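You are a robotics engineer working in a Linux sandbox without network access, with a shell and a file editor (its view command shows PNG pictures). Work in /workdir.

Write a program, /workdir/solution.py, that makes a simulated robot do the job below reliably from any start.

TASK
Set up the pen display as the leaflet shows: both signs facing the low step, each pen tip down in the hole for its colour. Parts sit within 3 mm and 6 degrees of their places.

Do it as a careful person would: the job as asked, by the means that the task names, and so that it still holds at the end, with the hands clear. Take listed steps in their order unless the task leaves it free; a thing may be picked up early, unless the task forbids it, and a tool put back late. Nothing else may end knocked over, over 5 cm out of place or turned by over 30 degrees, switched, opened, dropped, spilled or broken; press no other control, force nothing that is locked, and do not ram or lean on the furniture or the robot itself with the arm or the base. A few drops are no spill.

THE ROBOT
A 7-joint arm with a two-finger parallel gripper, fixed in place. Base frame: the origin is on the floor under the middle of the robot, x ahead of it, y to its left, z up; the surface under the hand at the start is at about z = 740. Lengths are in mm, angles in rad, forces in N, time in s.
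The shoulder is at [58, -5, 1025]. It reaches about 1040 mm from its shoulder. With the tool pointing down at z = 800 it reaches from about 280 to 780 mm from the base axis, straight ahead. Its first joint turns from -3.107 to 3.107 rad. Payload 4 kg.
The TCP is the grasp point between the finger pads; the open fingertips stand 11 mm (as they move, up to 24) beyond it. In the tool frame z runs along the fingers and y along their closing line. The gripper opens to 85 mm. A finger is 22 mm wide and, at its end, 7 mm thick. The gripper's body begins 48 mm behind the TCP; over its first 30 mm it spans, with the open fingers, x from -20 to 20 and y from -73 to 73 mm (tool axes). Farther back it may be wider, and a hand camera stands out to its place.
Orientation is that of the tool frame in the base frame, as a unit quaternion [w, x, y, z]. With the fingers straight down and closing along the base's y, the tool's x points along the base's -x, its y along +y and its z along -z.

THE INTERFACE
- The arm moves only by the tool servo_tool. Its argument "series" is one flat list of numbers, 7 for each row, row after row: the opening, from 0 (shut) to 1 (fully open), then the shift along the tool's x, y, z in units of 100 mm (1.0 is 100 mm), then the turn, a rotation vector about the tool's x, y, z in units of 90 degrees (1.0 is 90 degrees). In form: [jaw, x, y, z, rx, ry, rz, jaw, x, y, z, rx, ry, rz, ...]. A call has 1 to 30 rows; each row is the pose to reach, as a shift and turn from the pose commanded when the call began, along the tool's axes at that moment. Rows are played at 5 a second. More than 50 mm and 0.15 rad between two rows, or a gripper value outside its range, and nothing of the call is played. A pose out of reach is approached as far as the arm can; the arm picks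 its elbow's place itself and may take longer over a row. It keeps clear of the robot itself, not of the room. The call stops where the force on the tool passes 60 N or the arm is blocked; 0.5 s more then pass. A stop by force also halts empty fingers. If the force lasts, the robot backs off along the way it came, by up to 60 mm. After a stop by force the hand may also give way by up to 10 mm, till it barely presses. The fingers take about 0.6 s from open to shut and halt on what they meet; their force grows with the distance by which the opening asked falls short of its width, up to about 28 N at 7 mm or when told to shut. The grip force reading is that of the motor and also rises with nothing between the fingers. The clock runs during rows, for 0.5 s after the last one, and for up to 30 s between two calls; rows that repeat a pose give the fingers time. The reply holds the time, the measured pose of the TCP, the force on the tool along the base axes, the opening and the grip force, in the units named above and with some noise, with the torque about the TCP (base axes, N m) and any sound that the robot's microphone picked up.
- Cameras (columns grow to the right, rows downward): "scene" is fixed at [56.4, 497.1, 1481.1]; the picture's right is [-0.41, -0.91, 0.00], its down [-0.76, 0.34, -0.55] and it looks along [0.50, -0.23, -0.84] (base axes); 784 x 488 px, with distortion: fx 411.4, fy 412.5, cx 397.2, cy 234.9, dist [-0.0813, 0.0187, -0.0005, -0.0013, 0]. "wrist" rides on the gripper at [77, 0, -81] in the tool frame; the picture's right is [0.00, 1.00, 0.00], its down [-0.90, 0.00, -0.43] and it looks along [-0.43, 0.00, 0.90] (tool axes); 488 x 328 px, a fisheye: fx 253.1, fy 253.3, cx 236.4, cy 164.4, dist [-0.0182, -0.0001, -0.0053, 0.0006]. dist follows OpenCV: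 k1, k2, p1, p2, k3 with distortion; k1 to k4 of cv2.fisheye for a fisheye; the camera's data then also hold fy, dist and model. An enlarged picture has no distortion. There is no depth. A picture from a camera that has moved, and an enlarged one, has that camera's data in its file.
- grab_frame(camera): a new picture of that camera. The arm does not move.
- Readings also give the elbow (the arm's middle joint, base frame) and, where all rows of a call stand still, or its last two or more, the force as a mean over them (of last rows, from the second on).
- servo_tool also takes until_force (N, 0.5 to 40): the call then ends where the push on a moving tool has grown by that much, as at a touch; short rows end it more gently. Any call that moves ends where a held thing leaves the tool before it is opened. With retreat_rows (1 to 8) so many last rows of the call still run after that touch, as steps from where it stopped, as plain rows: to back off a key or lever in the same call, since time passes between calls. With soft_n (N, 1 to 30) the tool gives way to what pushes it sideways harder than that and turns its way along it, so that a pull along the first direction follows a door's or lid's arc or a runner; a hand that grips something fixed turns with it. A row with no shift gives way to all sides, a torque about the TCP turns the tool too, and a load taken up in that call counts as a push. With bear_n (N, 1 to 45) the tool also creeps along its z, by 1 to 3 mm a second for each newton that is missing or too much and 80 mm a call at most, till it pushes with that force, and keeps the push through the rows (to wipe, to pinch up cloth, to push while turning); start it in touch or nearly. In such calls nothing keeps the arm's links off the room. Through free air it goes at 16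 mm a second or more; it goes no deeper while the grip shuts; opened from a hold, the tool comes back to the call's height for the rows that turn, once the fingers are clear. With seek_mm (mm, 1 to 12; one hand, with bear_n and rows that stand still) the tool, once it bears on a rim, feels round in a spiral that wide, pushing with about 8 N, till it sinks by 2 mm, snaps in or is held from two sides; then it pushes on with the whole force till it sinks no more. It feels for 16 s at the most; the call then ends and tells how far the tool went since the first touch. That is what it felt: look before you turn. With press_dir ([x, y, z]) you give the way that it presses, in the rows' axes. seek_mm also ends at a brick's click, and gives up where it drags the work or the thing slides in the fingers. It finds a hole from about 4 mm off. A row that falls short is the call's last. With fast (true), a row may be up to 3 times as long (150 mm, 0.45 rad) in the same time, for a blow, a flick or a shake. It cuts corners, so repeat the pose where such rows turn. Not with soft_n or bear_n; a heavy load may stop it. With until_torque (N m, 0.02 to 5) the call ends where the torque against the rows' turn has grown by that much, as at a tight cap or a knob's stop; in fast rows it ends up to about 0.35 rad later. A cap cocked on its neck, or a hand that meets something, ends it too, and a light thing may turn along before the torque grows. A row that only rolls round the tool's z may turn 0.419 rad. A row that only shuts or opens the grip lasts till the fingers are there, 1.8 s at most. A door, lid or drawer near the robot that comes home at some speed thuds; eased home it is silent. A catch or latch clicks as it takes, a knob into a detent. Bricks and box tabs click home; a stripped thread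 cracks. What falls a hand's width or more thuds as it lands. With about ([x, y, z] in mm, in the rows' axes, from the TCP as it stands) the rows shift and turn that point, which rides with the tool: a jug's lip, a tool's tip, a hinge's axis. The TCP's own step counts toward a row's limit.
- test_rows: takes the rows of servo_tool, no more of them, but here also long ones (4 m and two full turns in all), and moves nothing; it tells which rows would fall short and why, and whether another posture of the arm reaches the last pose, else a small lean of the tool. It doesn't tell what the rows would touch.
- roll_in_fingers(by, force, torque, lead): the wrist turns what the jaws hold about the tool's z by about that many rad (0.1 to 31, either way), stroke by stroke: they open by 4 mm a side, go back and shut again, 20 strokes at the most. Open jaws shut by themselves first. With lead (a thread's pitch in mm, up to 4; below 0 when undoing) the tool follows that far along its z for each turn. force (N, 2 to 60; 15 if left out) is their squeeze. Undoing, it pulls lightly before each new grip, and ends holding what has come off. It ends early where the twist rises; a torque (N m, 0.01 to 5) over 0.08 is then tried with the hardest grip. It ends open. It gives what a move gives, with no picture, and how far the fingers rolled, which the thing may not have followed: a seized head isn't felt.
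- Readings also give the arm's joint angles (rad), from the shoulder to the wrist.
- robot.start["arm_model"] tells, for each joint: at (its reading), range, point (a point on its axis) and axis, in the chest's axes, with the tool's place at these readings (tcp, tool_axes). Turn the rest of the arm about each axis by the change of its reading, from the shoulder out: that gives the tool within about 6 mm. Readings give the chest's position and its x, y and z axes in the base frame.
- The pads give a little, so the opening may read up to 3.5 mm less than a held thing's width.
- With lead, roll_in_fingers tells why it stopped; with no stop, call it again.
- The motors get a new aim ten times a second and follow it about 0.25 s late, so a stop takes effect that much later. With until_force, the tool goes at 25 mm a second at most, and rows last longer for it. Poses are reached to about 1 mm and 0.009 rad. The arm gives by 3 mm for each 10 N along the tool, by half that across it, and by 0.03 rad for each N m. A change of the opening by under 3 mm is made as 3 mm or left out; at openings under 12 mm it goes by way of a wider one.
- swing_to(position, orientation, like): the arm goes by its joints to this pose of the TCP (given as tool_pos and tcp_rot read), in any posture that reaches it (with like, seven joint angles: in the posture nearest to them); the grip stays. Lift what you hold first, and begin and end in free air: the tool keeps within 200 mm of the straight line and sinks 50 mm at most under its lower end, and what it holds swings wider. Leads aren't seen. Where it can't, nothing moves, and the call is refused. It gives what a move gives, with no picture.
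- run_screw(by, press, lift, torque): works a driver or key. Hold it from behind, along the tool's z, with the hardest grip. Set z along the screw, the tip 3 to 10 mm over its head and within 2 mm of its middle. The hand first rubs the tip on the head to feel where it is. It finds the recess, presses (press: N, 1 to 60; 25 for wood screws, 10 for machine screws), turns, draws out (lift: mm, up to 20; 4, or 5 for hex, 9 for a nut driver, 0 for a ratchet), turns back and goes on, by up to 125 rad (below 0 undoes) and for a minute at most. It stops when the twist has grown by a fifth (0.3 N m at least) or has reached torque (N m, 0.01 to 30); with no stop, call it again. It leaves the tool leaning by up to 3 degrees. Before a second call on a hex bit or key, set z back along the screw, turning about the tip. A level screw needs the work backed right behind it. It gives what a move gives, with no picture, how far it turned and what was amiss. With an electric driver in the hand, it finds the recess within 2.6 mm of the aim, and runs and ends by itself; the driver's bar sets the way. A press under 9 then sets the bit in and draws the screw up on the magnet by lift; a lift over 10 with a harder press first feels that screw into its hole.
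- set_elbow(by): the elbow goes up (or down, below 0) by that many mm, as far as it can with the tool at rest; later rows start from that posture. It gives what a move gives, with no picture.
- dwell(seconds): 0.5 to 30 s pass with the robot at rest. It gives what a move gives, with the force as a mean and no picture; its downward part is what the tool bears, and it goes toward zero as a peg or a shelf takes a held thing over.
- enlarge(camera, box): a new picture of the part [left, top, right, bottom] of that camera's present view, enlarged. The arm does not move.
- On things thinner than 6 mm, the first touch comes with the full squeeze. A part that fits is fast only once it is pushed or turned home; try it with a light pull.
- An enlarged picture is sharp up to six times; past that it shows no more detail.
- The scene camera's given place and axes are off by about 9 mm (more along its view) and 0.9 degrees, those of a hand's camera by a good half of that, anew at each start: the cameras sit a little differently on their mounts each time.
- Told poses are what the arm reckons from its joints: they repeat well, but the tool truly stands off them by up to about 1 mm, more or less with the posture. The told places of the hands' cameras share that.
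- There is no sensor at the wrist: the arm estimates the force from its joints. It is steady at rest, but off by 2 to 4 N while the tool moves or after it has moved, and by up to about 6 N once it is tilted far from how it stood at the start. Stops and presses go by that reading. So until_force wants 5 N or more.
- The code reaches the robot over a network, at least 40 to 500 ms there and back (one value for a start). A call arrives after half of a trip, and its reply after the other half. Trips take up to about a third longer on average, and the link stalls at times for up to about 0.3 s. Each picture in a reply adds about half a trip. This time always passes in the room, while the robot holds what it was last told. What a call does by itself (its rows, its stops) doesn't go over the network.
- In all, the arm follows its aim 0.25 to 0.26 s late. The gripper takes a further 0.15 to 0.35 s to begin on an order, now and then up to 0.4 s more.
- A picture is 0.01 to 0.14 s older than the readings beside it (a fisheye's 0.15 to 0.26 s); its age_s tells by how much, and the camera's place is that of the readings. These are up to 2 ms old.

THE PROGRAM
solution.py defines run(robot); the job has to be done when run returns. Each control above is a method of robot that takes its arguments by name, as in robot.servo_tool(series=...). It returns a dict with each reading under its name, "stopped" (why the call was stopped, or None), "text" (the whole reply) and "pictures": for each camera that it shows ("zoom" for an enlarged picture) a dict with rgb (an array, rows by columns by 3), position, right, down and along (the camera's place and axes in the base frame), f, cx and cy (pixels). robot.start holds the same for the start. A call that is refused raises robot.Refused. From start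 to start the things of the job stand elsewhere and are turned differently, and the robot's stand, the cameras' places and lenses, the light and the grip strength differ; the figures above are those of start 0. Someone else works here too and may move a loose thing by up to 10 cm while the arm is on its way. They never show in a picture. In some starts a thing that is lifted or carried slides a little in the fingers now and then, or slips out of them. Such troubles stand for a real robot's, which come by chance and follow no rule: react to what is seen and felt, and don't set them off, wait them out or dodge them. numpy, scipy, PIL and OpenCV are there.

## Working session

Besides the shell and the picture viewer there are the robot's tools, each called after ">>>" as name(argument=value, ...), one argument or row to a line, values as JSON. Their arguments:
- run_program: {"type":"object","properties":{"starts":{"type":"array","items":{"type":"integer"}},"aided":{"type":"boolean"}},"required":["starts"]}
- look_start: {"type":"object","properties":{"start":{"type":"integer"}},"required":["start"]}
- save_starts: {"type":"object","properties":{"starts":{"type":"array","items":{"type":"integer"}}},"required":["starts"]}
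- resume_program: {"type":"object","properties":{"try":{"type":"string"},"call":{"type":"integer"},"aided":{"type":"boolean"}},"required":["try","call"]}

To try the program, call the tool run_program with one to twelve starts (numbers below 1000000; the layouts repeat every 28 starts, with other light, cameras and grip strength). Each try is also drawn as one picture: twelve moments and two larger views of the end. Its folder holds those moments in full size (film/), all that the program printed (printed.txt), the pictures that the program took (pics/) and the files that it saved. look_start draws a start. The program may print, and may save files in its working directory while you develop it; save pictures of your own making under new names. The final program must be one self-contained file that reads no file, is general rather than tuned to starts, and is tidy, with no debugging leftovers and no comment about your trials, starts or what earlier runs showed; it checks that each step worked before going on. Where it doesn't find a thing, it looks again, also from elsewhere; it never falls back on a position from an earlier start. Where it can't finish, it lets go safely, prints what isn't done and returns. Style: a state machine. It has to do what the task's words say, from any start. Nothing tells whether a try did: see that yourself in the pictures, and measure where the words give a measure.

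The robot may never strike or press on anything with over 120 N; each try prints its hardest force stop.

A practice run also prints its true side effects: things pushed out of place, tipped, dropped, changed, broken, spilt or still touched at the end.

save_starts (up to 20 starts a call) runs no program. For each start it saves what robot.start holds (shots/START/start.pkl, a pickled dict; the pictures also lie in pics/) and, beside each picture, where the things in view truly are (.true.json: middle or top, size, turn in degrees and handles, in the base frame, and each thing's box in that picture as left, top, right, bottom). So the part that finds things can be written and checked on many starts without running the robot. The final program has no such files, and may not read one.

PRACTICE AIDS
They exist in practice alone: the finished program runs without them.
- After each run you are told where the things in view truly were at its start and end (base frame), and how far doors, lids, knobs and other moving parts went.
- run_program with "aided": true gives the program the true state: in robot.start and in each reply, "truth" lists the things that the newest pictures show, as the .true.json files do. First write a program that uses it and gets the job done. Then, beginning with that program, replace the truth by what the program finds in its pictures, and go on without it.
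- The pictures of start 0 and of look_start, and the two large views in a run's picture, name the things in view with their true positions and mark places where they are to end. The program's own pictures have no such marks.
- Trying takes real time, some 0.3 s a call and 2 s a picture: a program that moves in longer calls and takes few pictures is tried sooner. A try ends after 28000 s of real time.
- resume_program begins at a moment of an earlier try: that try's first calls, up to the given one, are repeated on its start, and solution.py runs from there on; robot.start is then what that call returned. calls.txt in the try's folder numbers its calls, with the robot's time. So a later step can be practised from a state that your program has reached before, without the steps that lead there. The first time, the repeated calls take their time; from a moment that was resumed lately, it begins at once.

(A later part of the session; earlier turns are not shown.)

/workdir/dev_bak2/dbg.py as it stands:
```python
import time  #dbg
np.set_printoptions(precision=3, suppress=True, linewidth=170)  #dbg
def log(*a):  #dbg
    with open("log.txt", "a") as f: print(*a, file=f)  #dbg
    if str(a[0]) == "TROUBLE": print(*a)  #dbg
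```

```bash
cd /workdir; ls; ls dev; wc -l dev/p*.py solution.py; cat dev/mk.sh; cat dev/hooks.py; cat dev/dbg.py
```

```text
__pycache__
dev
dev_bak1
dev_bak2
pics
runs
shots
solution.py
start0
a.png
b.png
c.png
cat.py
dbg.py
downs.py
held_data.py
hooks.py
lay.py
lib0.py
m0.png
m12.png
m18.png
m24.png
m6.png
mk.sh
mont.py
off.py
p1_geom.py
p2_vision.py
p3_arm.py
p4_world.py
p5_look.py
p6_move.py
p7_job.py
plan_test.py
rect.py
summ.py
t.py
x_run.py
   217 dev/p1_geom.py
   255 dev/p2_vision.py
   190 dev/p3_arm.py
   215 dev/p4_world.py
   125 dev/p5_look.py
   110 dev/p6_move.py
   431 dev/p7_job.py
    26 dev/plan_test.py
  1548 solution.py
  3117 total
#!/bin/bash
# mk.sh        -> development build (with log lines);  mk.sh final -> clean build
cd /workdir/dev
if [ "$1" = final ]; then cat p[0-9]_*.py | grep -v '#dbg' > ../solution.py
else cat p[0-9]_*.py dbg.py $1 > ../solution.py; fi
python3 -m py_compile ../solution.py
FAULT = {}
def resume(job):
    log("cwd", os.getcwd(), sorted(job.robot.start.keys()))
    return None
def hook(job, state):
    log(f"[{job.arm.reply['t']:.0f}]", state.__name__, job.part.name if job.part else "")
def verdict(job):
    try:
        seen = {}
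        for cam in ("scene", "wrist"):
            for t in job.robot.grab_frame(camera=cam).get("truth", []): seen[t["name"], tuple(t["centre"])] = t
        if not seen: return
        b = [t for t in seen.values() if t["name"] == "resin base"][0]
        B = job.world.base.T; out = []
        for p in job.world.parts:
            key = {"left side": "stepped side", "right side": "stepped side", "riser": "riser block", "low rail": "pen rail", "high rail": "pen rail"}.get(p.name, p.name.replace(" pen", " click pen"))
            want = apply(p.seat.T, p.shape.middle)
            c = [t for t in seen.values() if t["name"] == key]
            if not c: out.append(p.name[:5] + "?"); continue
            t = min(c, key=lambda t: np.linalg.norm(t["centre"] - want)); d = np.linalg.norm(t["centre"] - want)
            if d > 2.4 or t["tilt"] > 4: out.append(f"{p.name} {d:.1f}mm {t['tilt']}deg")
        print("VERDICT", out or "ok")
    except Exception as e:
        print("verdict failed", repr(e))
import time, os, pickle, glob  #dbg
np.set_printoptions(precision=3, suppress=True, linewidth=190)  #dbg
def log(*a):  #dbg
    with open("log.txt", "a") as f: print(*a, file=f)  #dbg
exec(open("/workdir/dev/hooks.py").read()) if os.path.exists("/workdir/dev/hooks.py") else None  #dbg
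```

```bash
cd /workdir/dev; cat p0*.py p1*.py p2*.py
```

```text
"""Assembles the pen display: sides, riser, rails, signs and pens, in the leaflet's order.

Every part is found by fitting its edge model to pictures of the hand camera.
Lengths are in mm, angles in rad, poses are 4 x 4 matrices in the robot's base frame.
"""
import cv2
import numpy as np
from scipy.optimize import linear_sum_assignment
from scipy.spatial.transform import Rotation

TABLE_Z = 740.0
UP = np.array([0.0, 0.0, 1.0])


# ---------------------------------------------------------------- poses

def pose(p=(0, 0, 0), turn=(0, 0, 0)):
    T = np.eye(4)
    T[:3, :3] = Rotation.from_rotvec(np.asarray(turn, float)).as_matrix()
    T[:3, 3] = p
    return T


def shift(x=0.0, y=0.0, z=0.0):
    return pose((x, y, z))


def flat(x, y, z, yaw):
    return pose((x, y, z), (0, 0, yaw))


def inv(T):
    out = np.eye(4)
    out[:3, :3] = T[:3, :3].T
    out[:3, 3] = -T[:3, :3].T @ T[:3, 3]
    return out


def apply(T, points):
    return np.asarray(points, float) @ T[:3, :3].T + T[:3, 3]


def twist(T):
    """A pose as six numbers: its shift and its rotation vector."""
    return np.r_[T[:3, 3], Rotation.from_matrix(T[:3, :3]).as_rotvec()]


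def untwist(d):
    return pose(d[:3], d[3:])


def turn_about(point, turn):
    return shift(*point) @ pose(turn=turn) @ shift(*-np.asarray(point, float))


def yaw_of(T):
    return np.arctan2(T[1, 0], T[0, 0])


def wrap(angle):
    return (angle + np.pi) % (2 * np.pi) - np.pi


def unit(v):
    return v / (np.linalg.norm(v, axis=-1, keepdims=True) + 1e-12)


def apart(A, B):
    """The distance and the angle between two poses."""
    d = twist(inv(A) @ B)
    return np.linalg.norm(d[:3]), np.linalg.norm(d[3:])


def hand_down(p, yaw, lean=0.0):
    """Fingers down at p with the camera's side toward yaw; lean tips the wrist toward the camera's side."""
    return flat(*p, yaw) @ pose(turn=(0, lean, 0)) @ pose(turn=(np.pi, 0, 0))


# ---------------------------------------------------------------- shapes

class Shape:
    """Edges to look for and boxes that hide what is behind them."""

    def __init__(self, edges, boxes, spacing=2.5):
        self.boxes = np.array(boxes, float).reshape(-1, 2, 3)
        self.low, self.high = self.boxes[:, 0].min(0), self.boxes[:, 1].max(0)
        self.middle = (self.low + self.high) / 2
        self.edges, points, tangents = edges, [], []
        for a, b in np.array(edges, float):
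            length = np.linalg.norm(b - a)
            n = max(3 if length > 3.5 else 1, int(length / spacing))
            along = 0.5 + (np.arange(n) - (n - 1) / 2) / n * max(0.6, 1 - 2 / length)
            points.append(a + along[:, None] * (b - a))
            tangents.append(np.tile((b - a) / length, (n, 1)))
        self.points, self.tangents = np.vstack(points), np.vstack(tangents)

    def corners(self):
        return np.array([[b[i, 0], b[j, 1], b[k, 2]] for b in self.boxes
                         for i in (0, 1) for j in (0, 1) for k in (0, 1)])


def ray_hits(eye, points, boxes, margin):
    """Which rays from eye to the points pass through one of the boxes, grown by margin."""
    rays = points - eye
    rays = np.where(np.abs(rays) < 1e-9, 1e-9, rays)[:, None]
    a, b = (boxes[:, 0] - margin - eye) / rays, (boxes[:, 1] + margin - eye) / rays
    enter, leave = np.minimum(a, b).max(2), np.maximum(a, b).min(2)
    return ((enter < leave) & (enter < 1) & (leave > 0)).any(1)


def loop(points):
    return list(zip(points, points[1:] + points[:1]))


def rectangle(x, y, z, dx, dy):
    return loop([(x + i * dx / 2, y + j * dy / 2, z) for i, j in ((-1, -1), (1, -1), (1, 1), (-1, 1))])


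def circle(x, y, z, diameter):
    """Short tangents all round a circle."""
    r, edges = diameter / 2, []
    for a in np.arange(16) * np.pi / 8:
        c, s = np.cos(a), np.sin(a)
        edges.append(((x + r * c + s, y + r * s - c, z), (x + r * c - s, y + r * s + c, z)))
    return edges


def block(dx, dy, z0, z1, x=0.0, y=0.0):
    return [(x - dx / 2, y - dy / 2, z0), (x + dx / 2, y + dy / 2, z1)]


def block_edges(dx, dy, z0, z1, x=0.0, y=0.0):
    top, bottom = rectangle(x, y, z1, dx, dy), rectangle(x, y, z0, dx, dy)
    return top + bottom + [(a[0], b[0]) for a, b in zip(top, bottom)]


def plate_edges(profile, place, thickness):
    """Edges of a plate cut to a profile; place(u, v, w) gives the point at depth w."""
    faces = [[place(u, v, w) for u, v in profile] for w in (-thickness / 2, thickness / 2)]
    return loop(faces[0]) + loop(faces[1]) + list(zip(*faces))


def side_shape():
    profile = [(-40, -14), (40, -14), (40, 0), (68, 0), (68, 190), (61.4, 190), (59.4, 188), (59.4, 178),
               (54.6, 178), (54.6, 188), (52.6, 190), (46, 190), (46, 80), (32, 80), (32, 92), (16, 92), (16, 80),
               (2, 80), (2, 48), (-14, 48), (-14, 60), (-30, 60), (-30, 48), (-43, 48), (-43, 26), (-49.6, 26),
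               (-51.6, 24), (-51.6, 14), (-56.4, 14), (-56.4, 24), (-58.4, 26), (-66, 26), (-66, 0), (-40, 0)]
    spans = [(-40, 40, -14, 1), (-66, 68, 0, 14), (-66, -56.4, 0, 25), (-51.6, 68, 0, 25), (-43, 68, 0, 48),
             (-30, -14, 0, 60), (2, 68, 0, 80), (16, 32, 0, 92), (46, 68, 0, 178), (46, 54.6, 0, 189),
             (59.4, 68, 0, 189)]
    return Shape(plate_edges(profile, lambda u, v, w: (w, u, v), 6),
                 [[(-3, a, z0), (3, b, z1)] for a, b, z0, z1 in spans])


def sign_shape(height, notch):
    half = [(69.6, 0), (71.4, 1.8), (71.4, notch), (78.6, notch), (78.6, 1.8), (80.4, 0), (95, 0),
            (95, height - 4), (91, height)]
    profile = half + [(-u, v) for u, v in half[::-1]]
    return Shape(plate_edges(profile, lambda u, v, w: (u, w, v), 4),
                 [block(190, 4, notch, height - 4), block(182, 4, notch, height), block(142.8, 4, 0, height),
                  block(16.4, 4, 0, height - 4, x=86.8), block(16.4, 4, 0, height - 4, x=-86.8)])


def joined(pieces):
    """One shape made of several, each given with its shift. Pens only hide things in it."""
    edges = [(np.add(a, at), np.add(b, at)) for shape, at in pieces if shape is not PEN for a, b in shape.edges]
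    return Shape(edges, np.vstack([shape.boxes + at for shape, at in pieces]), spacing=4)


def holes(y, z, diameter):
    return [edge for x in (-40, 0, 40) for edge in circle(x, y, z, diameter)]


BASE = Shape(rectangle(0, 0, 0, 240, 160) + rectangle(-75, 0, 0, 6.5, 80.6) + rectangle(75, 0, 0, 6.5, 80.6)
             + rectangle(0, 24, 0, 120.8, 36.8) + holes(-22, 0, 10), [block(240, 160, -24, 0)])
SIDE = side_shape()
SIDE_STEPS = Shape([(a, b) for a, b in SIDE.edges if a[0] != b[0]], SIDE.boxes, spacing=1.2)
RISER = Shape(block_edges(120, 36, 0, 38) + holes(0, 38, 10), [block(120, 36, 0, 38)])
RAIL = Shape(block_edges(180, 36, 0, 8) + holes(0, 8, 13.5) + rectangle(-75, 0, 8, 7, 17) + rectangle(75, 0, 8, 7, 17),
             [block(180, 36, 0, 8)])
HEADER = sign_shape(50, 12)
PRICE = sign_shape(32, 10)
PEN = Shape(block_edges(11, 11, 0, 145), [block(7.7, 7.7, 14, 136), block(1, 1, 0, 145)])
PEN_PROFILE = np.array([(0, 0.7), (20, 5.5), (134, 5.5), (137, 4), (137.1, 2.8), (145, 2.5)])
PARTS_BOARD = Shape(block_edges(230, 280, -18, 0),
                    [block(230, 280, -18, 0), block(8, 104, 0, 8, -62, -80), block(8, 104, 0, 8, 62, -80)], spacing=4)
PEN_BOARD = Shape(block_edges(230, 280, -18, 0) + block_edges(160, 28, 0, 40, y=-100) + block_edges(160, 28, 0, 40, y=-40),
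                  [block(230, 280, -18, 0), block(160, 28, 0, 40, y=-100), block(160, 28, 0, 40, y=-40)], spacing=4)


def finger_reach(width):
    """How far the fingertips stand beyond the TCP."""
    return 24.5 - 13 * (width / 85) ** 2


def hand_boxes(width):
    """Boxes round the hand in the tool frame, at this opening."""
    w, tip = width / 2, finger_reach(width)
    fingers = [(11, w, w + 9, tip - 8, tip), (11, w, w + 14, tip - 38, tip - 8),
               (19, max(w - 8, 1), min(w + 30, 73), tip - 55, tip - 38), (19, 1, min(w + 46, 73), -48, tip - 55)]
    boxes = [[(-x, min(s * a, s * b), z0), (x, max(s * a, s * b), z1)] for x, a, b, z0, z1 in fingers for s in (-1, 1)]
    return np.array(boxes + [block(42, 146, -85, -46), block(76, 76, -300, -85), block(20, 36, -128, -85, x=-48)], float)


def hand_points(width):
    """Points all over the hand and its cameras, in the tool frame."""
    cameras = [block(62, 30, -125, -80, x=69), block(34, 92, -175, -140, x=55)]
    return np.vstack([box_points(box) for box in list(hand_boxes(width)) + cameras])


def box_points(box, spacing=7.0):
    """Points on the faces of a box."""
    low, high = np.asarray(box, float)
    ticks = [np.linspace(a, b, 2 + int((b - a) / spacing)) for a, b in zip(low, high)]
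    points = np.stack(np.meshgrid(*ticks), -1).reshape(-1, 3)
    return points[((points == low) | (points == high)).any(1)]


# ---------------------------------------------------------------- vision

class View:
    """One picture with its lens. The camera stands at carrier @ mount."""

    def __init__(self, picture, carrier, mount, width=None):
        self.lens = picture
        self.rgb = np.asarray(picture["rgb"], np.float32)
        self.carrier, self.mount, self.width = carrier, mount, width
        self.soft = cv2.GaussianBlur(self.rgb, (0, 0), 0.8)
        self.valid = np.ones(self.rgb.shape[:2], np.uint8)
        if picture.get("model") == "fisheye":
            self.valid = (cv2.blur(self.rgb.max(2), (3, 3)) > 8).astype(np.uint8)
        self.valid = cv2.erode(self.valid, np.ones((7, 7), np.uint8), borderValue=0)
        self.corner = 0.5 if "model" in picture else 0.0
        self.fields = {}

    @property
    def camera(self):
        return self.carrier @ self.mount

    def project(self, points):
        """Pixels of points given in the camera's frame."""
        lens, x, y, z = self.lens, points[..., 0], points[..., 1], points[..., 2]
        k = lens.get("dist", (0, 0, 0, 0))
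        if lens.get("model") == "fisheye":
            r = np.hypot(x, y) + 1e-9
            t = np.minimum(np.arctan2(r, z), 1.4)
            t2 = t * t
            gain = t * (1 + t2 * (k[0] + t2 * (k[1] + t2 * (k[2] + t2 * k[3])))) / r
            x, y = x * gain, y * gain
        else:
            z = np.maximum(z, 1.0)
            x, y = x / z, y / z
            r2 = np.minimum(x * x + y * y, 3.0)
            gain = 1 + r2 * (k[0] + r2 * k[1])
            x, y = (x * gain + 2 * k[2] * x * y + k[3] * (r2 + 2 * x * x),
                    y * gain + 2 * k[3] * x * y + k[2] * (r2 + 2 * y * y))
        return np.stack([lens["cx"] + lens["f"] * x, lens["cy"] + lens.get("fy", lens["f"]) * y], -1) - self.corner

    def pixels(self, points):
        return self.project(apply(inv(self.camera), points))

    def inside(self, pixels):
        h, w = self.valid.shape
        return self.valid[np.clip(pixels[..., 1], 0, h - 1).astype(int), np.clip(pixels[..., 0], 0, w - 1).astype(int)] > 0

    def field(self, blur, hue=None):
        """The picture's edges, or its likeness to a hue, blurred."""
        if (blur, hue) not in self.fields:
            sharp = edge_field(self.soft) * self.valid[..., None] if hue is None else likeness(self.soft, hue) * self.valid
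            self.fields[blur, hue] = cv2.GaussianBlur(sharp, (0, 0), blur)
        return self.fields[blur, hue]

    def unhidden(self, points, others):
        """Which points are in the picture, with neither the hand nor one of the other solids in front."""
        free = self.inside(self.pixels(points))
        eye = self.camera[:3, 3]
        if self.width is not None:
            others = list(others) + [(hand_boxes(self.width)[:-2], self.carrier, 1.0)]
        for boxes, T, margin in others:
            back = inv(T)
            free[free] = ~ray_hits(apply(back, eye), apply(back, points[free]), boxes, margin)
        return free

    def top_down(self, z, centre, half, step):
        """The picture laid onto a level plane, and the points of that plane."""
        ticks = np.arange(-half, half + step / 2, step)
        x, y = np.meshgrid(centre[0] + ticks, centre[1] + ticks)
        points = np.stack([x, y, np.full_like(x, z)], -1)
        return lookup(self.soft, self.pixels(points)), points


def lookup(image, pixels):
    """Interpolated values of an image at an array of pixels."""
    flat_pixels = pixels.reshape(-1, 2).astype(np.float32)
    count = len(flat_pixels)
    padded = np.zeros((-(-max(count, 1) // 1024) * 1024, 2), np.float32)
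    padded[:count] = flat_pixels
    values = cv2.remap(image, padded.reshape(-1, 1024, 2), None, cv2.INTER_LINEAR, borderMode=cv2.BORDER_REPLICATE)
    return values.reshape(len(padded), -1)[:count].reshape(pixels.shape[:-1] + image.shape[2:])


def edge_field(image, floor=3.5):
    """Edge direction as a doubled angle; its length nears 1 on any clear edge."""
    gx = cv2.Sobel(image, cv2.CV_32F, 1, 0, scale=0.125)
    gy = cv2.Sobel(image, cv2.CV_32F, 0, 1, scale=0.125)
    xx, yy, xy = (gx * gx).sum(2), (gy * gy).sum(2), (gx * gy).sum(2)
    energy = xx + yy + 1e-6
    size = np.sqrt(energy)
    crest = size / (cv2.dilate(size, np.ones((5, 5), np.uint8)) + 1e-6)
    return np.stack([xx - yy, 2 * xy], -1) * (crest ** 2 / (energy + floor ** 2))[..., None]


def likeness(rgb, hue):
    """How well each colour agrees with a hue, from 0 to 1."""
    hues, saturation, value = cv2.cvtColor(rgb.reshape(-1, 1, 3) / 255, cv2.COLOR_RGB2HSV)[:, 0].T
    gap = (hues - hue + 180) % 360 - 180
    return (np.exp(-(gap / 20) ** 2) * np.clip((saturation - 0.1) / 0.3, 0, 1) * (value > 0.1)).reshape(rgb.shape[:-1])


def visible_edges(shape, T, view, others):
    """The shape's edge points, with their directions, that the view should show."""
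    eye = apply(inv(T), view.camera[:3, 3])
    points, tangents = shape.points, shape.tangents
    keep = np.linalg.norm(np.cross(unit(points - eye), tangents), axis=1) > 0.2
    keep &= ~ray_hits(eye, points, shape.boxes, -0.02)
    keep[keep] = view.unhidden(apply(T, points[keep]), others)
    return points[keep], tangents[keep]


def normals_in(view, to_camera, points, tangents):
    at = view.project(apply(to_camera, points))
    along = unit(view.project(apply(to_camera, points + 0.2 * tangents)) - at)
    return at, np.stack([-along[:, 1], along[:, 0]], -1)


def find_edges(view, at, normals, reach):
    """For each point, the distance along its normal to the likeliest edge within reach, and a weight for it."""
    steps = np.arange(-reach - 1.5, reach + 1.51, 0.5)
    along = np.stack([normals[:, 1], -normals[:, 0]], -1)
    line = at[:, None] + steps[None, :, None] * normals[:, None]
    profile = sum(lookup(view.soft, line + k * along[:, None]) for k in (-1.2, 0, 1.2)) / 3
    slope = np.linalg.norm(profile[:, 2:] - profile[:, :-2], axis=2)
    before, here, after = slope[:, :-2], slope[:, 1:-1], slope[:, 2:]
    places = steps[2:-2]
    merit = np.where((here >= before) & (here > after) & (here > 2.0), np.sqrt(here), 0) * np.exp(-(places / reach) ** 2)
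    rows, best = np.arange(len(at)), merit.argmax(1)
    before, here, after = before[rows, best], here[rows, best], after[rows, best]
    offset = places[best] + 0.25 * (before - after) / np.minimum(before - 2 * here + after, -1e-6)
    found = merit[rows, best] > 0
    return np.where(found, offset, 0), np.where(found, here ** 2 / (here ** 2 + 25), 0)


def edge_terms(shape, T, view, others, reach):
    """Edge distances in one view, their weights, and how they change with a twist of the shape."""
    points, tangents = visible_edges(shape, T, view, others)
    to_camera = inv(view.camera) @ T
    at, normals = normals_in(view, to_camera, points, tangents)
    offsets, weights = find_edges(view, at, normals, reach)
    gradient = np.stack([((view.project(apply(to_camera, points + 0.01 * axis)) - at) * normals).sum(1) / 0.01
                         for axis in np.eye(3)], -1)
    return offsets, weights, np.hstack([gradient, np.cross(points, gradient)]), points


class Fit:
    """A fitted pose, the share of the expected edge points that were found, and their number."""

    def __init__(self, T, share, count):
        self.T, self.share, self.count = T, share, count

    def good(self, share=0.5, count=30):
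        return self.share >= share and self.count >= count


def doubt(shifts, turns, frame=np.eye(4)):
    """Maps unit errors to twists of a shape that may shift and turn by so much along and about the frame's axes."""
    axes, spread = frame[:3, :3], np.zeros((6, 6))
    spread[:3, :3], spread[3:, 3:] = axes * shifts, axes * turns
    spread[:3, 3:] = np.cross(frame[:3, 3], spread[3:, 3:].T).T
    return spread


def refine(shape, T, views, others, spread, reaches=(4, 3, 2, 1.5, 1.5), prior=None):
    """Pulls the pose onto the edges. spread is the doubt about the prior pose."""
    prior = T if prior is None else prior
    stiffness = 4.0 * np.linalg.inv(spread @ spread.T)
    offsets = weights = np.zeros(0)
    for reach in reaches:
        terms = [edge_terms(shape, T, view, others, reach) for view in views]
        offsets, weights, slopes = (np.concatenate([t[k] for t in terms]) for k in range(3))
        step, drift = np.zeros(6), twist(inv(prior) @ T)
        for scale in (reach, reach / 2, reach / 3, reach / 3):
            w = weights / (1 + ((offsets - slopes @ step) / scale) ** 2) ** 2
            step = np.linalg.solve((slopes.T * w) @ slopes + stiffness, (slopes.T * w) @ offsets - stiffness @ drift)
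        offsets = offsets - slopes @ step
        T = T @ untwist(step)
    found = (np.abs(offsets) < 0.9) & (weights > 0.2)
    return Fit(T, found.mean() if len(found) else 0.0, int(found.sum()))


def scattered(view, T, twists, points):
    """The pixels of a shape's points at each of these twists from T."""
    to_camera = inv(view.camera) @ T
    turns = (to_camera[:3, :3] @ Rotation.from_rotvec(twists[:, 3:]).as_matrix()).transpose(0, 2, 1)
    return view.project(points @ turns + apply(to_camera, twists[:, :3])[:, None])


def edge_scores(shape, T, twists, view, others, blur):
    """How well the picture's edges agree with the shape at each of these twists from T."""
    points, tangents = visible_edges(shape, T, view, others)
    if len(points) < 8:
        return np.zeros(len(twists))
    stride = 1 + len(points) // 220
    points, tangents = points[::stride], tangents[::stride]
    at = scattered(view, T, twists, points)
    along = unit(scattered(view, T, twists, points + 0.2 * tangents) - at)
    field = lookup(view.field(blur), at)
    tx, ty = along[..., 0], along[..., 1]
    return (field[..., 0] * (ty * ty - tx * tx) - field[..., 1] * 2 * tx * ty).mean(1)


def best_twists(score, spread, tries, caution=0.0):
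    """Twists within the spread, best first by score(twists, blur). caution weighs against the larger ones."""
    rng, free = np.random.default_rng(0), spread.shape[1]
    cloud = rng.normal(size=(tries, free)) * rng.uniform(0.05, 1.3, (tries, 1))
    for blur, scatter in ((3.0, 0.2), (2.0, 0.07), (1.4, 0.025), (1.4, 0.0)):
        merit = score(cloud @ spread.T, blur)
        leaders = cloud[np.argsort(caution * abs(merit.max()) * np.linalg.norm(cloud, axis=1) - merit)[:40]]
        cloud = np.vstack([leaders, np.repeat(leaders, 15, 0) + rng.normal(size=(600, free)) * scatter])
    return leaders @ spread.T


def hunt(shape, T, views, others, spread, tries=1500):
    """The best fit among poses scattered round T by spread."""
    leaders = best_twists(lambda twists, blur: sum(edge_scores(shape, T, twists, view, others, blur) for view in views),
                          spread, tries)
    fits = [refine(shape, T @ untwist(d), views, others, spread, prior=T) for d in (np.zeros(6), leaders[0], leaders[20])]
    return max(fits, key=lambda fit: fit.share * np.sqrt(fit.count))


def sweep(shape, T, view, others, half, yaws, keep=4):
    """Likely poses of a shape that lies like T, anywhere within half of T and turned by one of the yaws."""
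    step = float(np.clip(np.linalg.norm(view.camera[:3, 3] - T[:3, 3]) / view.lens["f"], 1.0 + half / 300, 3.0))
    points, tangents = apply(T, shape.points) - T[:3, 3], shape.tangents @ T[:3, :3].T
    levels, counts = np.unique(np.round(points[np.abs(tangents[:, 2]) < 0.1, 2] + 0.01), return_counts=True)
    level = levels[np.argmax(counts + 0.01 * levels)]
    chosen = (np.abs(points[:, 2] - level) < 0.6) & (np.abs(tangents[:, 2]) < 0.1)
    points, angles = points[chosen, :2], np.arctan2(tangents[chosen, 1], tangents[chosen, 0]) + np.pi / 2
    radius = int(np.linalg.norm(points, axis=1).max() / step) + 2
    image, plane = view.top_down(T[2, 3] + level, T[:2, 3], half + radius * step, step)
    seen = view.unhidden(plane.reshape(-1, 3), others).reshape(plane.shape[:2])
    field = cv2.GaussianBlur(edge_field(image) * seen[..., None], (0, 0), 1.2).astype(np.float32)
    best, best_yaw = None, None
    for yaw in yaws:
        c, s = np.cos(yaw), np.sin(yaw)
        cells = np.round(points @ np.array([[c, s], [-s, c]]) / step).astype(int) + radius
        stencil = np.zeros((2 * radius + 1, 2 * radius + 1, 2), np.float32)
        np.add.at(stencil, (cells[:, 1], cells[:, 0]),
                  np.stack([np.cos(2 * (angles + yaw)), np.sin(2 * (angles + yaw))], -1))
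        score = cv2.matchTemplate(field, stencil, cv2.TM_CCORR)
        if best is None:
            best, best_yaw = score, np.full(score.shape, yaw)
        best_yaw[score > best] = yaw
        best = np.maximum(best, score)
    poses = []
    for _ in range(keep):
        row, column = np.unravel_index(best.argmax(), best.shape)
        found = flat(0, 0, 0, best_yaw[row, column]) @ T
        found[:3, 3] = [*plane[row + radius, column + radius, :2], T[2, 3]]
        poses.append(found)
        cv2.circle(best, (int(column), int(row)), int(12 / step), -1e9, -1)
    return poses
cat: 'p0*.py': No such file or directory
```

```bash
cd /workdir/dev; cat p3*.py p4*.py
```

```text
# ---------------------------------------------------------------- arm and cameras

class Trouble(Exception):
    """A step did not work out."""


def reading_pose(reply):
    w, x, y, z = reply["tcp_rot"]
    return pose(reply["tool_pos"], Rotation.from_quat([x, y, z, w]).as_rotvec())


def camera_pose(picture):
    axes = np.array([picture["right"], picture["down"], picture["along"]], float).T
    return pose(picture["position"], Rotation.from_matrix(axes).as_rotvec())


class Arm:
    """Moves the tool to poses in the base frame. T is where it stands, aim where it would if nothing pushed it."""

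    known = True

    def __init__(self, robot):
        self.robot = robot
        self.jaw = 1.0
        self.note(robot.start)
        self.aim = self.T
        model = robot.start["arm_model"]
        shoulder, elbow, wrist = (np.array(model["point"][k], float) for k in (1, 3, 5))
        self.shoulder = np.array([*model["point"][0][:2], shoulder[2]]) + robot.start["chest position"]
        self.wrist = np.array([0, 0, -np.linalg.norm(wrist - model["tcp"])])
        self.span = np.linalg.norm(elbow - shoulder) + np.linalg.norm(wrist - elbow) - 10

    def note(self, reply):
        self.reply = reply
        self.T = reading_pose(reply)
        self.width = float(reply["grip_width"])
        self.force = np.array(reply["force"], float)
        self.joints = np.array(reply["joint angles"], float)

    @property
    def holding(self):
        return self.jaw == 0 and self.width > 1.5

    def series(self, poses):
        back, rows = inv(self.aim), []
        for T in poses:
            d = twist(back @ T)
            rows += [self.jaw, *d[:3] / 100, *d[3:] / (np.pi / 2)]
        return [float(v) for v in rows]

    def play(self, poses, touching=False, **options):
        """Runs through the poses. Tells whether the last one was reached without a stop."""
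        for k in range(0, len(poses), 20):
            part = poses[k:k + 20]
            self.note(self.robot.servo_tool(series=self.series(part), **options))
            stopped = bool(self.reply["stopped"])
            unfinished = k + 20 < len(poses)
            self.aim = part[-1] if (touching or unfinished) and not stopped else self.T
            if self.jaw == 0 and not self.holding:
                raise Trouble("the fingers are empty")
            if stopped:
                return False
        return True

    def line(self, goal, step=25.0, start=None):
        start = self.aim if start is None else start
        turn = Rotation.from_matrix(goal[:3, :3] @ start[:3, :3].T).as_rotvec()
        way = goal[:3, 3] - start[:3, 3]
        n = int(max(1, np.ceil(np.linalg.norm(way) / step), np.ceil(np.linalg.norm(turn) / 0.135)))
        return [shift(*way * k / n) @ turn_about(start[:3, 3], turn * k / n) @ start for k in range(1, n + 1)]

    def move(self, goal, step=25.0, **options):
        return self.play(self.line(goal, step) + [goal], **options)

    def open_to(self, width, goal=None):
        self.jaw = float(np.clip(width / 85, 0, 1))
        self.play([self.aim if goal is None else goal] * 3, touching=True)

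    def roll_at(self, goal):
        """The wrist's roll at the goal, with the camera facing away from the robot as zero."""
        return wrap(yaw_of(goal) - np.arctan2(goal[1, 3], goal[0, 3]))

    def stretch(self, T):
        """By how much the tool at T would be beyond easy reach; below zero if it is within."""
        return np.linalg.norm(apply(T, self.wrist) - self.shoulder) - self.span

    def headroom(self, T):
        """How far the tool can rise from T."""
        way = apply(T, self.wrist) - self.shoulder
        return np.sqrt(max(self.span ** 2 - way[0] ** 2 - way[1] ** 2, 0)) - way[2]

    def reachable(self, T, pivot=None):
        """T, tipped toward the robot about the pivot or the TCP by as much as it takes to reach it."""
        pivot = T[:3, 3] if pivot is None else pivot
        axis = unit(np.cross(pivot - self.shoulder, UP))
        tipped = (turn_about(pivot, axis * lean) @ T for lean in np.arange(0, 1.0, 0.02))
        return next((E for E in tipped if self.stretch(E) <= 0), T)

    def crossing(self, start, goal):
        """Poses on a way between two poses that keeps off the robot's stand and the wrist within its range."""
        sweep_angle = wrap(np.arctan2(goal[1, 3], goal[0, 3]) - np.arctan2(start[1, 3], start[0, 3]))
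        roll = self.joints[6] + wrap(self.roll_at(start) - self.joints[6])
        slack = np.clip(self.joints[6] - roll, -0.3, 0.3)
        spin = wrap(self.roll_at(goal) + slack) - slack - roll + sweep_angle
        if abs(spin) > 5.5 and abs(roll + wrap(spin) - sweep_angle) < np.pi + 0.15:
            spin = wrap(spin)
        tilt = twist(inv(flat(0, 0, 0, spin) @ start) @ goal)[3:]
        way = goal[:3, 3] - start[:3, 3]
        n = int(max(2, np.ceil(np.linalg.norm(way) / 29), np.ceil((abs(spin) + np.linalg.norm(tilt)) / 0.13)))
        least = min(300, *(np.linalg.norm(E[:2, 3] - self.shoulder[:2]) for E in (start, goal)))
        poses = []
        for s in np.arange(n + 1) / n:
            T = flat(0, 0, 0, spin * s) @ start @ pose(turn=tilt * s)
            T[:3, 3] = start[:3, 3] + way * s
            out = T[:2, 3] - self.shoulder[:2]
            T[:2, 3] = self.shoulder[:2] + unit(out) * max(np.linalg.norm(out), least)
            poses.append(T)
        return poses

    def through(self, poses, step=30.0):
        """The poses with so many between them that no row is too long."""
        rows, last = [], self.aim
        for T in poses:
            rows += self.line(T, step, last)
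            last = T
        return rows


class Eyes:
    """Takes pictures and keeps the hand camera's true place on the hand."""

    def __init__(self, robot, arm):
        self.robot, self.arm = robot, arm
        first = robot.start["pictures"]["wrist"]
        self.told_mount = inv(arm.T) @ camera_pose(first)
        self.mount = self.told_mount
        self.lens = self.hand_view(first)

    def hand_view(self, picture):
        return View(picture, camera_pose(picture) @ inv(self.told_mount), self.mount, self.arm.width)

    def wide(self):
        return self.hand_view(self.robot.grab_frame(camera="wrist")["pictures"]["wrist"])

    def scene(self):
        picture = self.robot.grab_frame(camera="scene")["pictures"]["scene"]
        return View(picture, np.eye(4), camera_pose(picture))

    def close(self, shape, T, others, margin=10):
        """An enlarged picture of the hand camera that holds what it can see of the shape."""
        self.lens.carrier, self.lens.mount, self.lens.width = self.arm.T, self.mount, self.arm.width
        points, _ = visible_edges(shape, T, self.lens, others)
        if not len(points):
            return self.wide()
        pixels = self.lens.pixels(apply(T, points))
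        size = np.array(self.lens.valid.shape[::-1], float)
        low, high = np.clip(pixels.min(0) - margin, 0, size), np.clip(pixels.max(0) + margin, 0, size)
        half = np.clip((high - low) / 2, 45, 160)
        middle = np.clip((low + high) / 2, half, size - half)
        box = [float(v) for v in (*(middle - half), *(middle + half))]
        return self.hand_view(self.robot.enlarge(camera="wrist", box=box)["pictures"]["zoom"])


def calibrate(views, poses, mount):
    """The hand camera's mount and the base's pose that agree best with all views of the base.

    poses holds the base as fitted to each view alone."""
    readings = []
    for view, T in zip(views, poses):
        offsets, weights, _, points = edge_terms(BASE, T, view, [], 1.5)
        at, normals = normals_in(view, inv(view.camera) @ T, *visible_edges(BASE, T, view, []))
        readings.append((view, points, at + offsets[:, None] * normals, normals, weights))
    start = flat(*np.mean([T[:2, 3] for T in poses], 0), TABLE_Z + 24, yaw_of(poses[0]))
    weights = np.concatenate([r[4] for r in readings])
    spread = np.array([5, 5, 5, 0.012, 0.012, 0.012, 20, 20, 0.15, 1e-4, 1e-4, 0.1])

    def misses(x):
        base, eye = start @ untwist(x[6:]), mount @ untwist(x[:6])
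        return np.concatenate([((view.project(apply(inv(view.carrier @ eye) @ base, points)) - seen) * normals).sum(1)
                               for view, points, seen, normals, _ in readings])

    x = np.zeros(12)
    for scale in (100, 10, 3, 1.5, 1, 1, 1):
        miss = misses(x)
        slopes = np.stack([(misses(x + 1e-5 * axis) - miss) / 1e-5 for axis in np.eye(12)], -1)
        w = 0.1 * weights / (1 + (miss / scale) ** 2)
        x -= np.linalg.solve((slopes.T * w) @ slopes + np.diag(spread ** -2.0), (slopes.T * w) @ miss + x / spread ** 2)
    return mount @ untwist(x[:6]), start @ untwist(x[6:]), float(np.percentile(np.abs(misses(x)[weights > 0.2]), 85))



# ---------------------------------------------------------------- the things on the table

class Thing:
    """Something with a shape. Its pose is local, in the frame of the holder that it rests on, if it has one."""

    def __init__(self, name, shape):
        self.name, self.shape, self.holder, self.local = name, shape, None, None

    @property
    def known(self):
        return self.local is not None and (self.holder is None or self.holder.known)

    @property
    def T(self):
        return self.local if self.holder is None else self.holder.T @ self.local

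    @property
    def centre(self):
        return apply(self.T, self.shape.middle)

    def set(self, T):
        self.local = T if self.holder is None else inv(self.holder.T) @ T


class Holder(Thing):
    """The base or a board: it lies level on the table, with its top at this height."""

    def __init__(self, name, shape, outline, height):
        super().__init__(name, shape)
        self.outline, self.height = outline, height

    def set(self, T):
        self.local = flat(T[0, 3], T[1, 3], np.clip(T[2, 3], self.height - 1.5, self.height + 1.5), yaw_of(T))


class Seat:
    """A place for a part on a holder.

    Heights count from the seated part: it first touches at sink and is surely in below caught. The hand aims
    for drop, with the part's top tipped toward the front by tilt."""

    def __init__(self, holder, at, sink, caught, drop=-1.5, tilt=0.0):
        self.holder, self.local = holder, shift(*at)
        self.sink, self.caught, self.drop, self.tilt = sink, caught, drop, tilt

    @property
    def T(self):
        return self.holder.T @ self.local


class Part(Thing):
    """A piece of the display. seat is its place on the base; place is the seat that it now sits in, if any."""

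    def __init__(self, name, kind, place, seat, hue=None):
        super().__init__(name, kind.shape)
        self.kind, self.seat, self.hue = kind, seat, hue
        self.place, self.troubles = None, 0
        if place:
            self.sit(place, place.local)

    @property
    def done(self):
        return self.place is self.seat

    def sit(self, place, local):
        self.place, self.holder, self.local = place, place.holder, local

    def rest_on(self, holder, T):
        self.place, self.holder = None, holder
        self.set(T)

    def lose(self):
        self.place = self.holder = self.local = None


class Grasp:
    """The tool's pose in the part's frame, the part's width there and the gaps for taking it and for letting go."""

    def __init__(self, T, widths, cost=0.0):
        self.T, self.cost = T, cost
        self.width, self.opening, self.parting = widths


class Kind:
    """How a sort of part is handled.

    play is the doubt about it in its seat; spins are the turns about its upright axis that leave it the same;
    lies are the turns from upright to the ways it can lie on the table; droop is the room left under it in the
    hand, in case it slides."""

    def __init__(self, shape, grasps, play, spins, lies, droop):
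        self.shape, self.play, self.spins, self.lies, self.droop = shape, play, spins, lies, droop
        self.grasps = sorted(grasps, key=lambda grasp: grasp.cost)
        self.points = np.vstack([box_points(box) for box in shape.boxes])


def both_ends(x, z, widths, lean=0.0, cost=0.0):
    """Grasps across a long part with the camera toward either end."""
    return [Grasp(flat(0, 0, 0, yaw) @ hand_down((x, 0, z), 0, lean), widths, cost) for yaw in HALF_TURNS]


def sign_grasps(z, widths):
    return [grasp for x in (10, 35, 60) for lean in (0, 0.2, -0.2, 0.4, -0.4, 0.6, -0.6)
            for grasp in both_ends(x, z, widths, lean, x / 20 + 5 * abs(lean))]


def lying_grasps(at, widths, yaws, lean=1.0):
    """Grasps on a part that lies down, by the fingers' corners and slanted, so that the hand can stand it up."""
    grasps = []
    for yaw in yaws:
        for depth in (11, 8, 6, 5, 4, 3, 2, 1, 0):
            for camera, sign in ((0, 1), (np.pi, -1)):
                corner = hand_down((-depth, 0, 0), camera, sign * lean) @ shift(11 * sign, 0, -finger_reach(widths[0]))
                grasps.append(Grasp(flat(*at, yaw) @ corner, widths, 12 - 0.4 * depth - sign))
    return grasps


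HALF_TURNS, QUARTER_TURNS = np.arange(2) * np.pi, np.arange(4) * np.pi / 2
UPRIGHT, FACE_UP, FACE_DOWN = (0, 0, 0), (0, -np.pi / 2, 0), (0, np.pi / 2, 0)
SIGN_PLAY = doubt([1.5, 1.5, 0.7], [0.03, 0.003, 0.008])

SIDES = Kind(SIDE, [Grasp(hand_down((0, -22, z), -np.pi / 2, lean), (6, 22, 20), 10 * lean + (z - 50) / 23)
                    for lean in (0, 0.12, 0.24, 0.36, 0.48) for z in (50, 64)]
             + lying_grasps((0, 57, 116), (22, 36, 32), HALF_TURNS),
             doubt([1.5, 1.5, 0.7], [0.004, 0.012, 0.01]), [0], [FACE_UP, FACE_DOWN], 6)
RISERS = Kind(RISER, both_ends(-8, 42, (36, 52, 44)), doubt([2, 2, 1], [0.01, 0.01, 0.02]), HALF_TURNS, [UPRIGHT], 6)
RAILS = Kind(RAIL, both_ends(-6, 19, (36, 46, 44)), doubt([2, 2, 0.7], [0.005, 0.005, 0.02]), HALF_TURNS, [UPRIGHT], 6)
PRICES = Kind(PRICE, sign_grasps(45.5, (4, 20, 8)), SIGN_PLAY, [0], [], 6)
HEADERS = Kind(HEADER, sign_grasps(50, (4, 20, 18)), SIGN_PLAY, [0], [], 10)
PENS = Kind(PEN, [Grasp(hand_down((0, 0, 134), yaw), (11, 28, 19)) for yaw in QUARTER_TURNS]
            + lying_grasps((0, 0, 92), (11, 26, 19), [0]),
            doubt([1, 1, 1], [0.02, 0.02, 1e-4], shift(0, 0, 40)), QUARTER_TURNS, [FACE_UP], 20)

RISER_HUE = 182

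# The leaflet's pens, back row first, with their hue in degrees and their seats.
PEN_SEATS = [("green", 147, (-40, 24, 25.5)), ("blue", 220, (0, 24, 25.5)), ("purple", 263, (40, 24, 25.5)),
             ("red", 354, (-40, -22, -6.5)), ("gold", 39, (0, -22, -6.5)), ("pink", 330, (40, -22, -6.5))]


class World:
    """What is known of the table's things. The parts are listed in the leaflet's order."""

    def __init__(self, hand):
        self.hand = hand
        base = self.base = Holder("base", BASE, BASE, TABLE_Z + 24)
        parts_board = self.parts_board = Holder("parts board", PARTS_BOARD, PARTS_BOARD, TABLE_Z + 18)
        pen_board = self.pen_board = Holder("pen board", PEN_BOARD, PARTS_BOARD, TABLE_Z + 18)
        self.holders = [base, pen_board, parts_board]
        side_slots = [Seat(parts_board, (x, 55, 0), 14, 4) for x in (0, -75)]
        rail_rests = [Seat(parts_board, (0, y, 8), 2, 4) for y in (-109, -52)]
        sign_slots = [Seat(pen_board, (0, y, -8), 8, 5.5) for y in (40, 105)]
        sockets = [Seat(pen_board, (x, y, 0), 40, 25, drop=2) for y in (-100, -40) for x in (-60, 0, 60)]
        self.rests = {SIDES: side_slots, RISERS: [], RAILS: rail_rests, PRICES: sign_slots, HEADERS: sign_slots,
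                      PENS: sockets}
        self.riser = Part("riser", RISERS, None, Seat(base, (0, 24, -6), 6, 2.5), RISER_HUE)
        self.signs = [Part("price sign", PRICES, sign_slots[0], Seat(base, (0, -54, 4), 22, 10.5, drop=4, tilt=0.07)),
                      Part("header sign", HEADERS, sign_slots[1], Seat(base, (0, 57, 164), 26, 9.5))]
        self.pens = [Part(f"{colour} pen", PENS, socket, Seat(base, at, 63, 45, drop=2), hue)
                     for (colour, hue, at), socket in zip(PEN_SEATS, sockets)]
        self.parts = [Part("left side", SIDES, side_slots[0], Seat(base, (-75, 0, 0), 14, 4)),
                      Part("right side", SIDES, side_slots[1], Seat(base, (75, 0, 0), 14, 4)),
                      self.riser,
                      Part("low rail", RAILS, rail_rests[0], Seat(base, (0, -22, 48), 12, 4)),
                      Part("high rail", RAILS, rail_rests[1], Seat(base, (0, 24, 80), 12, 4)),
                      *self.signs, *self.pens]

    def free(self, seats):
        return [seat for seat in seats if all(part.place is not seat for part in self.parts)]

    def dressed(self, holder):
        """The holder with the parts in its seats as one shape, and what else may hide it."""
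        load = [part for part in self.parts if part.holder is holder and part.place]
        shape = joined([(holder.shape, (0, 0, 0))] + [(part.shape, part.place.local[:3, 3]) for part in load])
        return shape, self.solids(holder, *load)

    def standing(self, *left_out):
        return [t for t in self.holders + self.parts if t.known and t not in left_out and t.holder is not self.hand]

    def solids(self, *left_out):
        """What may hide edges in a picture."""
        things = [t for t in self.holders + self.parts if t.known and t not in left_out]
        return [(t.shape.boxes, t.T, -0.3 if t in self.holders else 2.2 if t.shape is PEN else 0.6) for t in things]

    def gap(self, points, *left_out):
        """The least distance of the points from the table and the things on it, up to 30; below zero inside of one."""
        least = min(30.0, points[:, 2].min() - TABLE_Z)
        for thing in self.standing(*left_out):
            local = apply(inv(thing.T), points)
            local = local[((local > thing.shape.low - 30) & (local < thing.shape.high + 30)).all(1)]
            if len(local):
                boxes = thing.shape.boxes
                outside = np.maximum(boxes[:, 0] - local[:, None], local[:, None] - boxes[:, 1]).max(2)
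                least = min(least, outside.min() - 1.6 * (thing.shape is PEN))
        return least

    def lift_to_free(self, part, T):
        """How far the part must rise from T to be free of what it sits in or on."""
        points = apply(T, part.kind.points)
        return 5 + next((h for h in range(6, 76, 2) if self.gap(points + h * UP, part) > 1.5), 76)

    def lift_needed(self, points, margin=25.0):
        """How far the points must rise to pass over everything."""
        lift = TABLE_Z + 75 - points[:, 2].min()
        for thing in self.standing():
            level = flat(*thing.T[:3, 3], yaw_of(thing.T))
            local = apply(inv(level), points)
            corners = apply(inv(level) @ thing.T, thing.shape.corners()).reshape(-1, 8, 3)
            for low, high in zip(corners.min(1), corners.max(1)):
                over = ((local[:, :2] > low[:2] - margin) & (local[:, :2] < high[:2] + margin)).all(1)
                if over.any():
                    lift = max(lift, high[2] + 18 - local[over, 2].min())
        return lift
```

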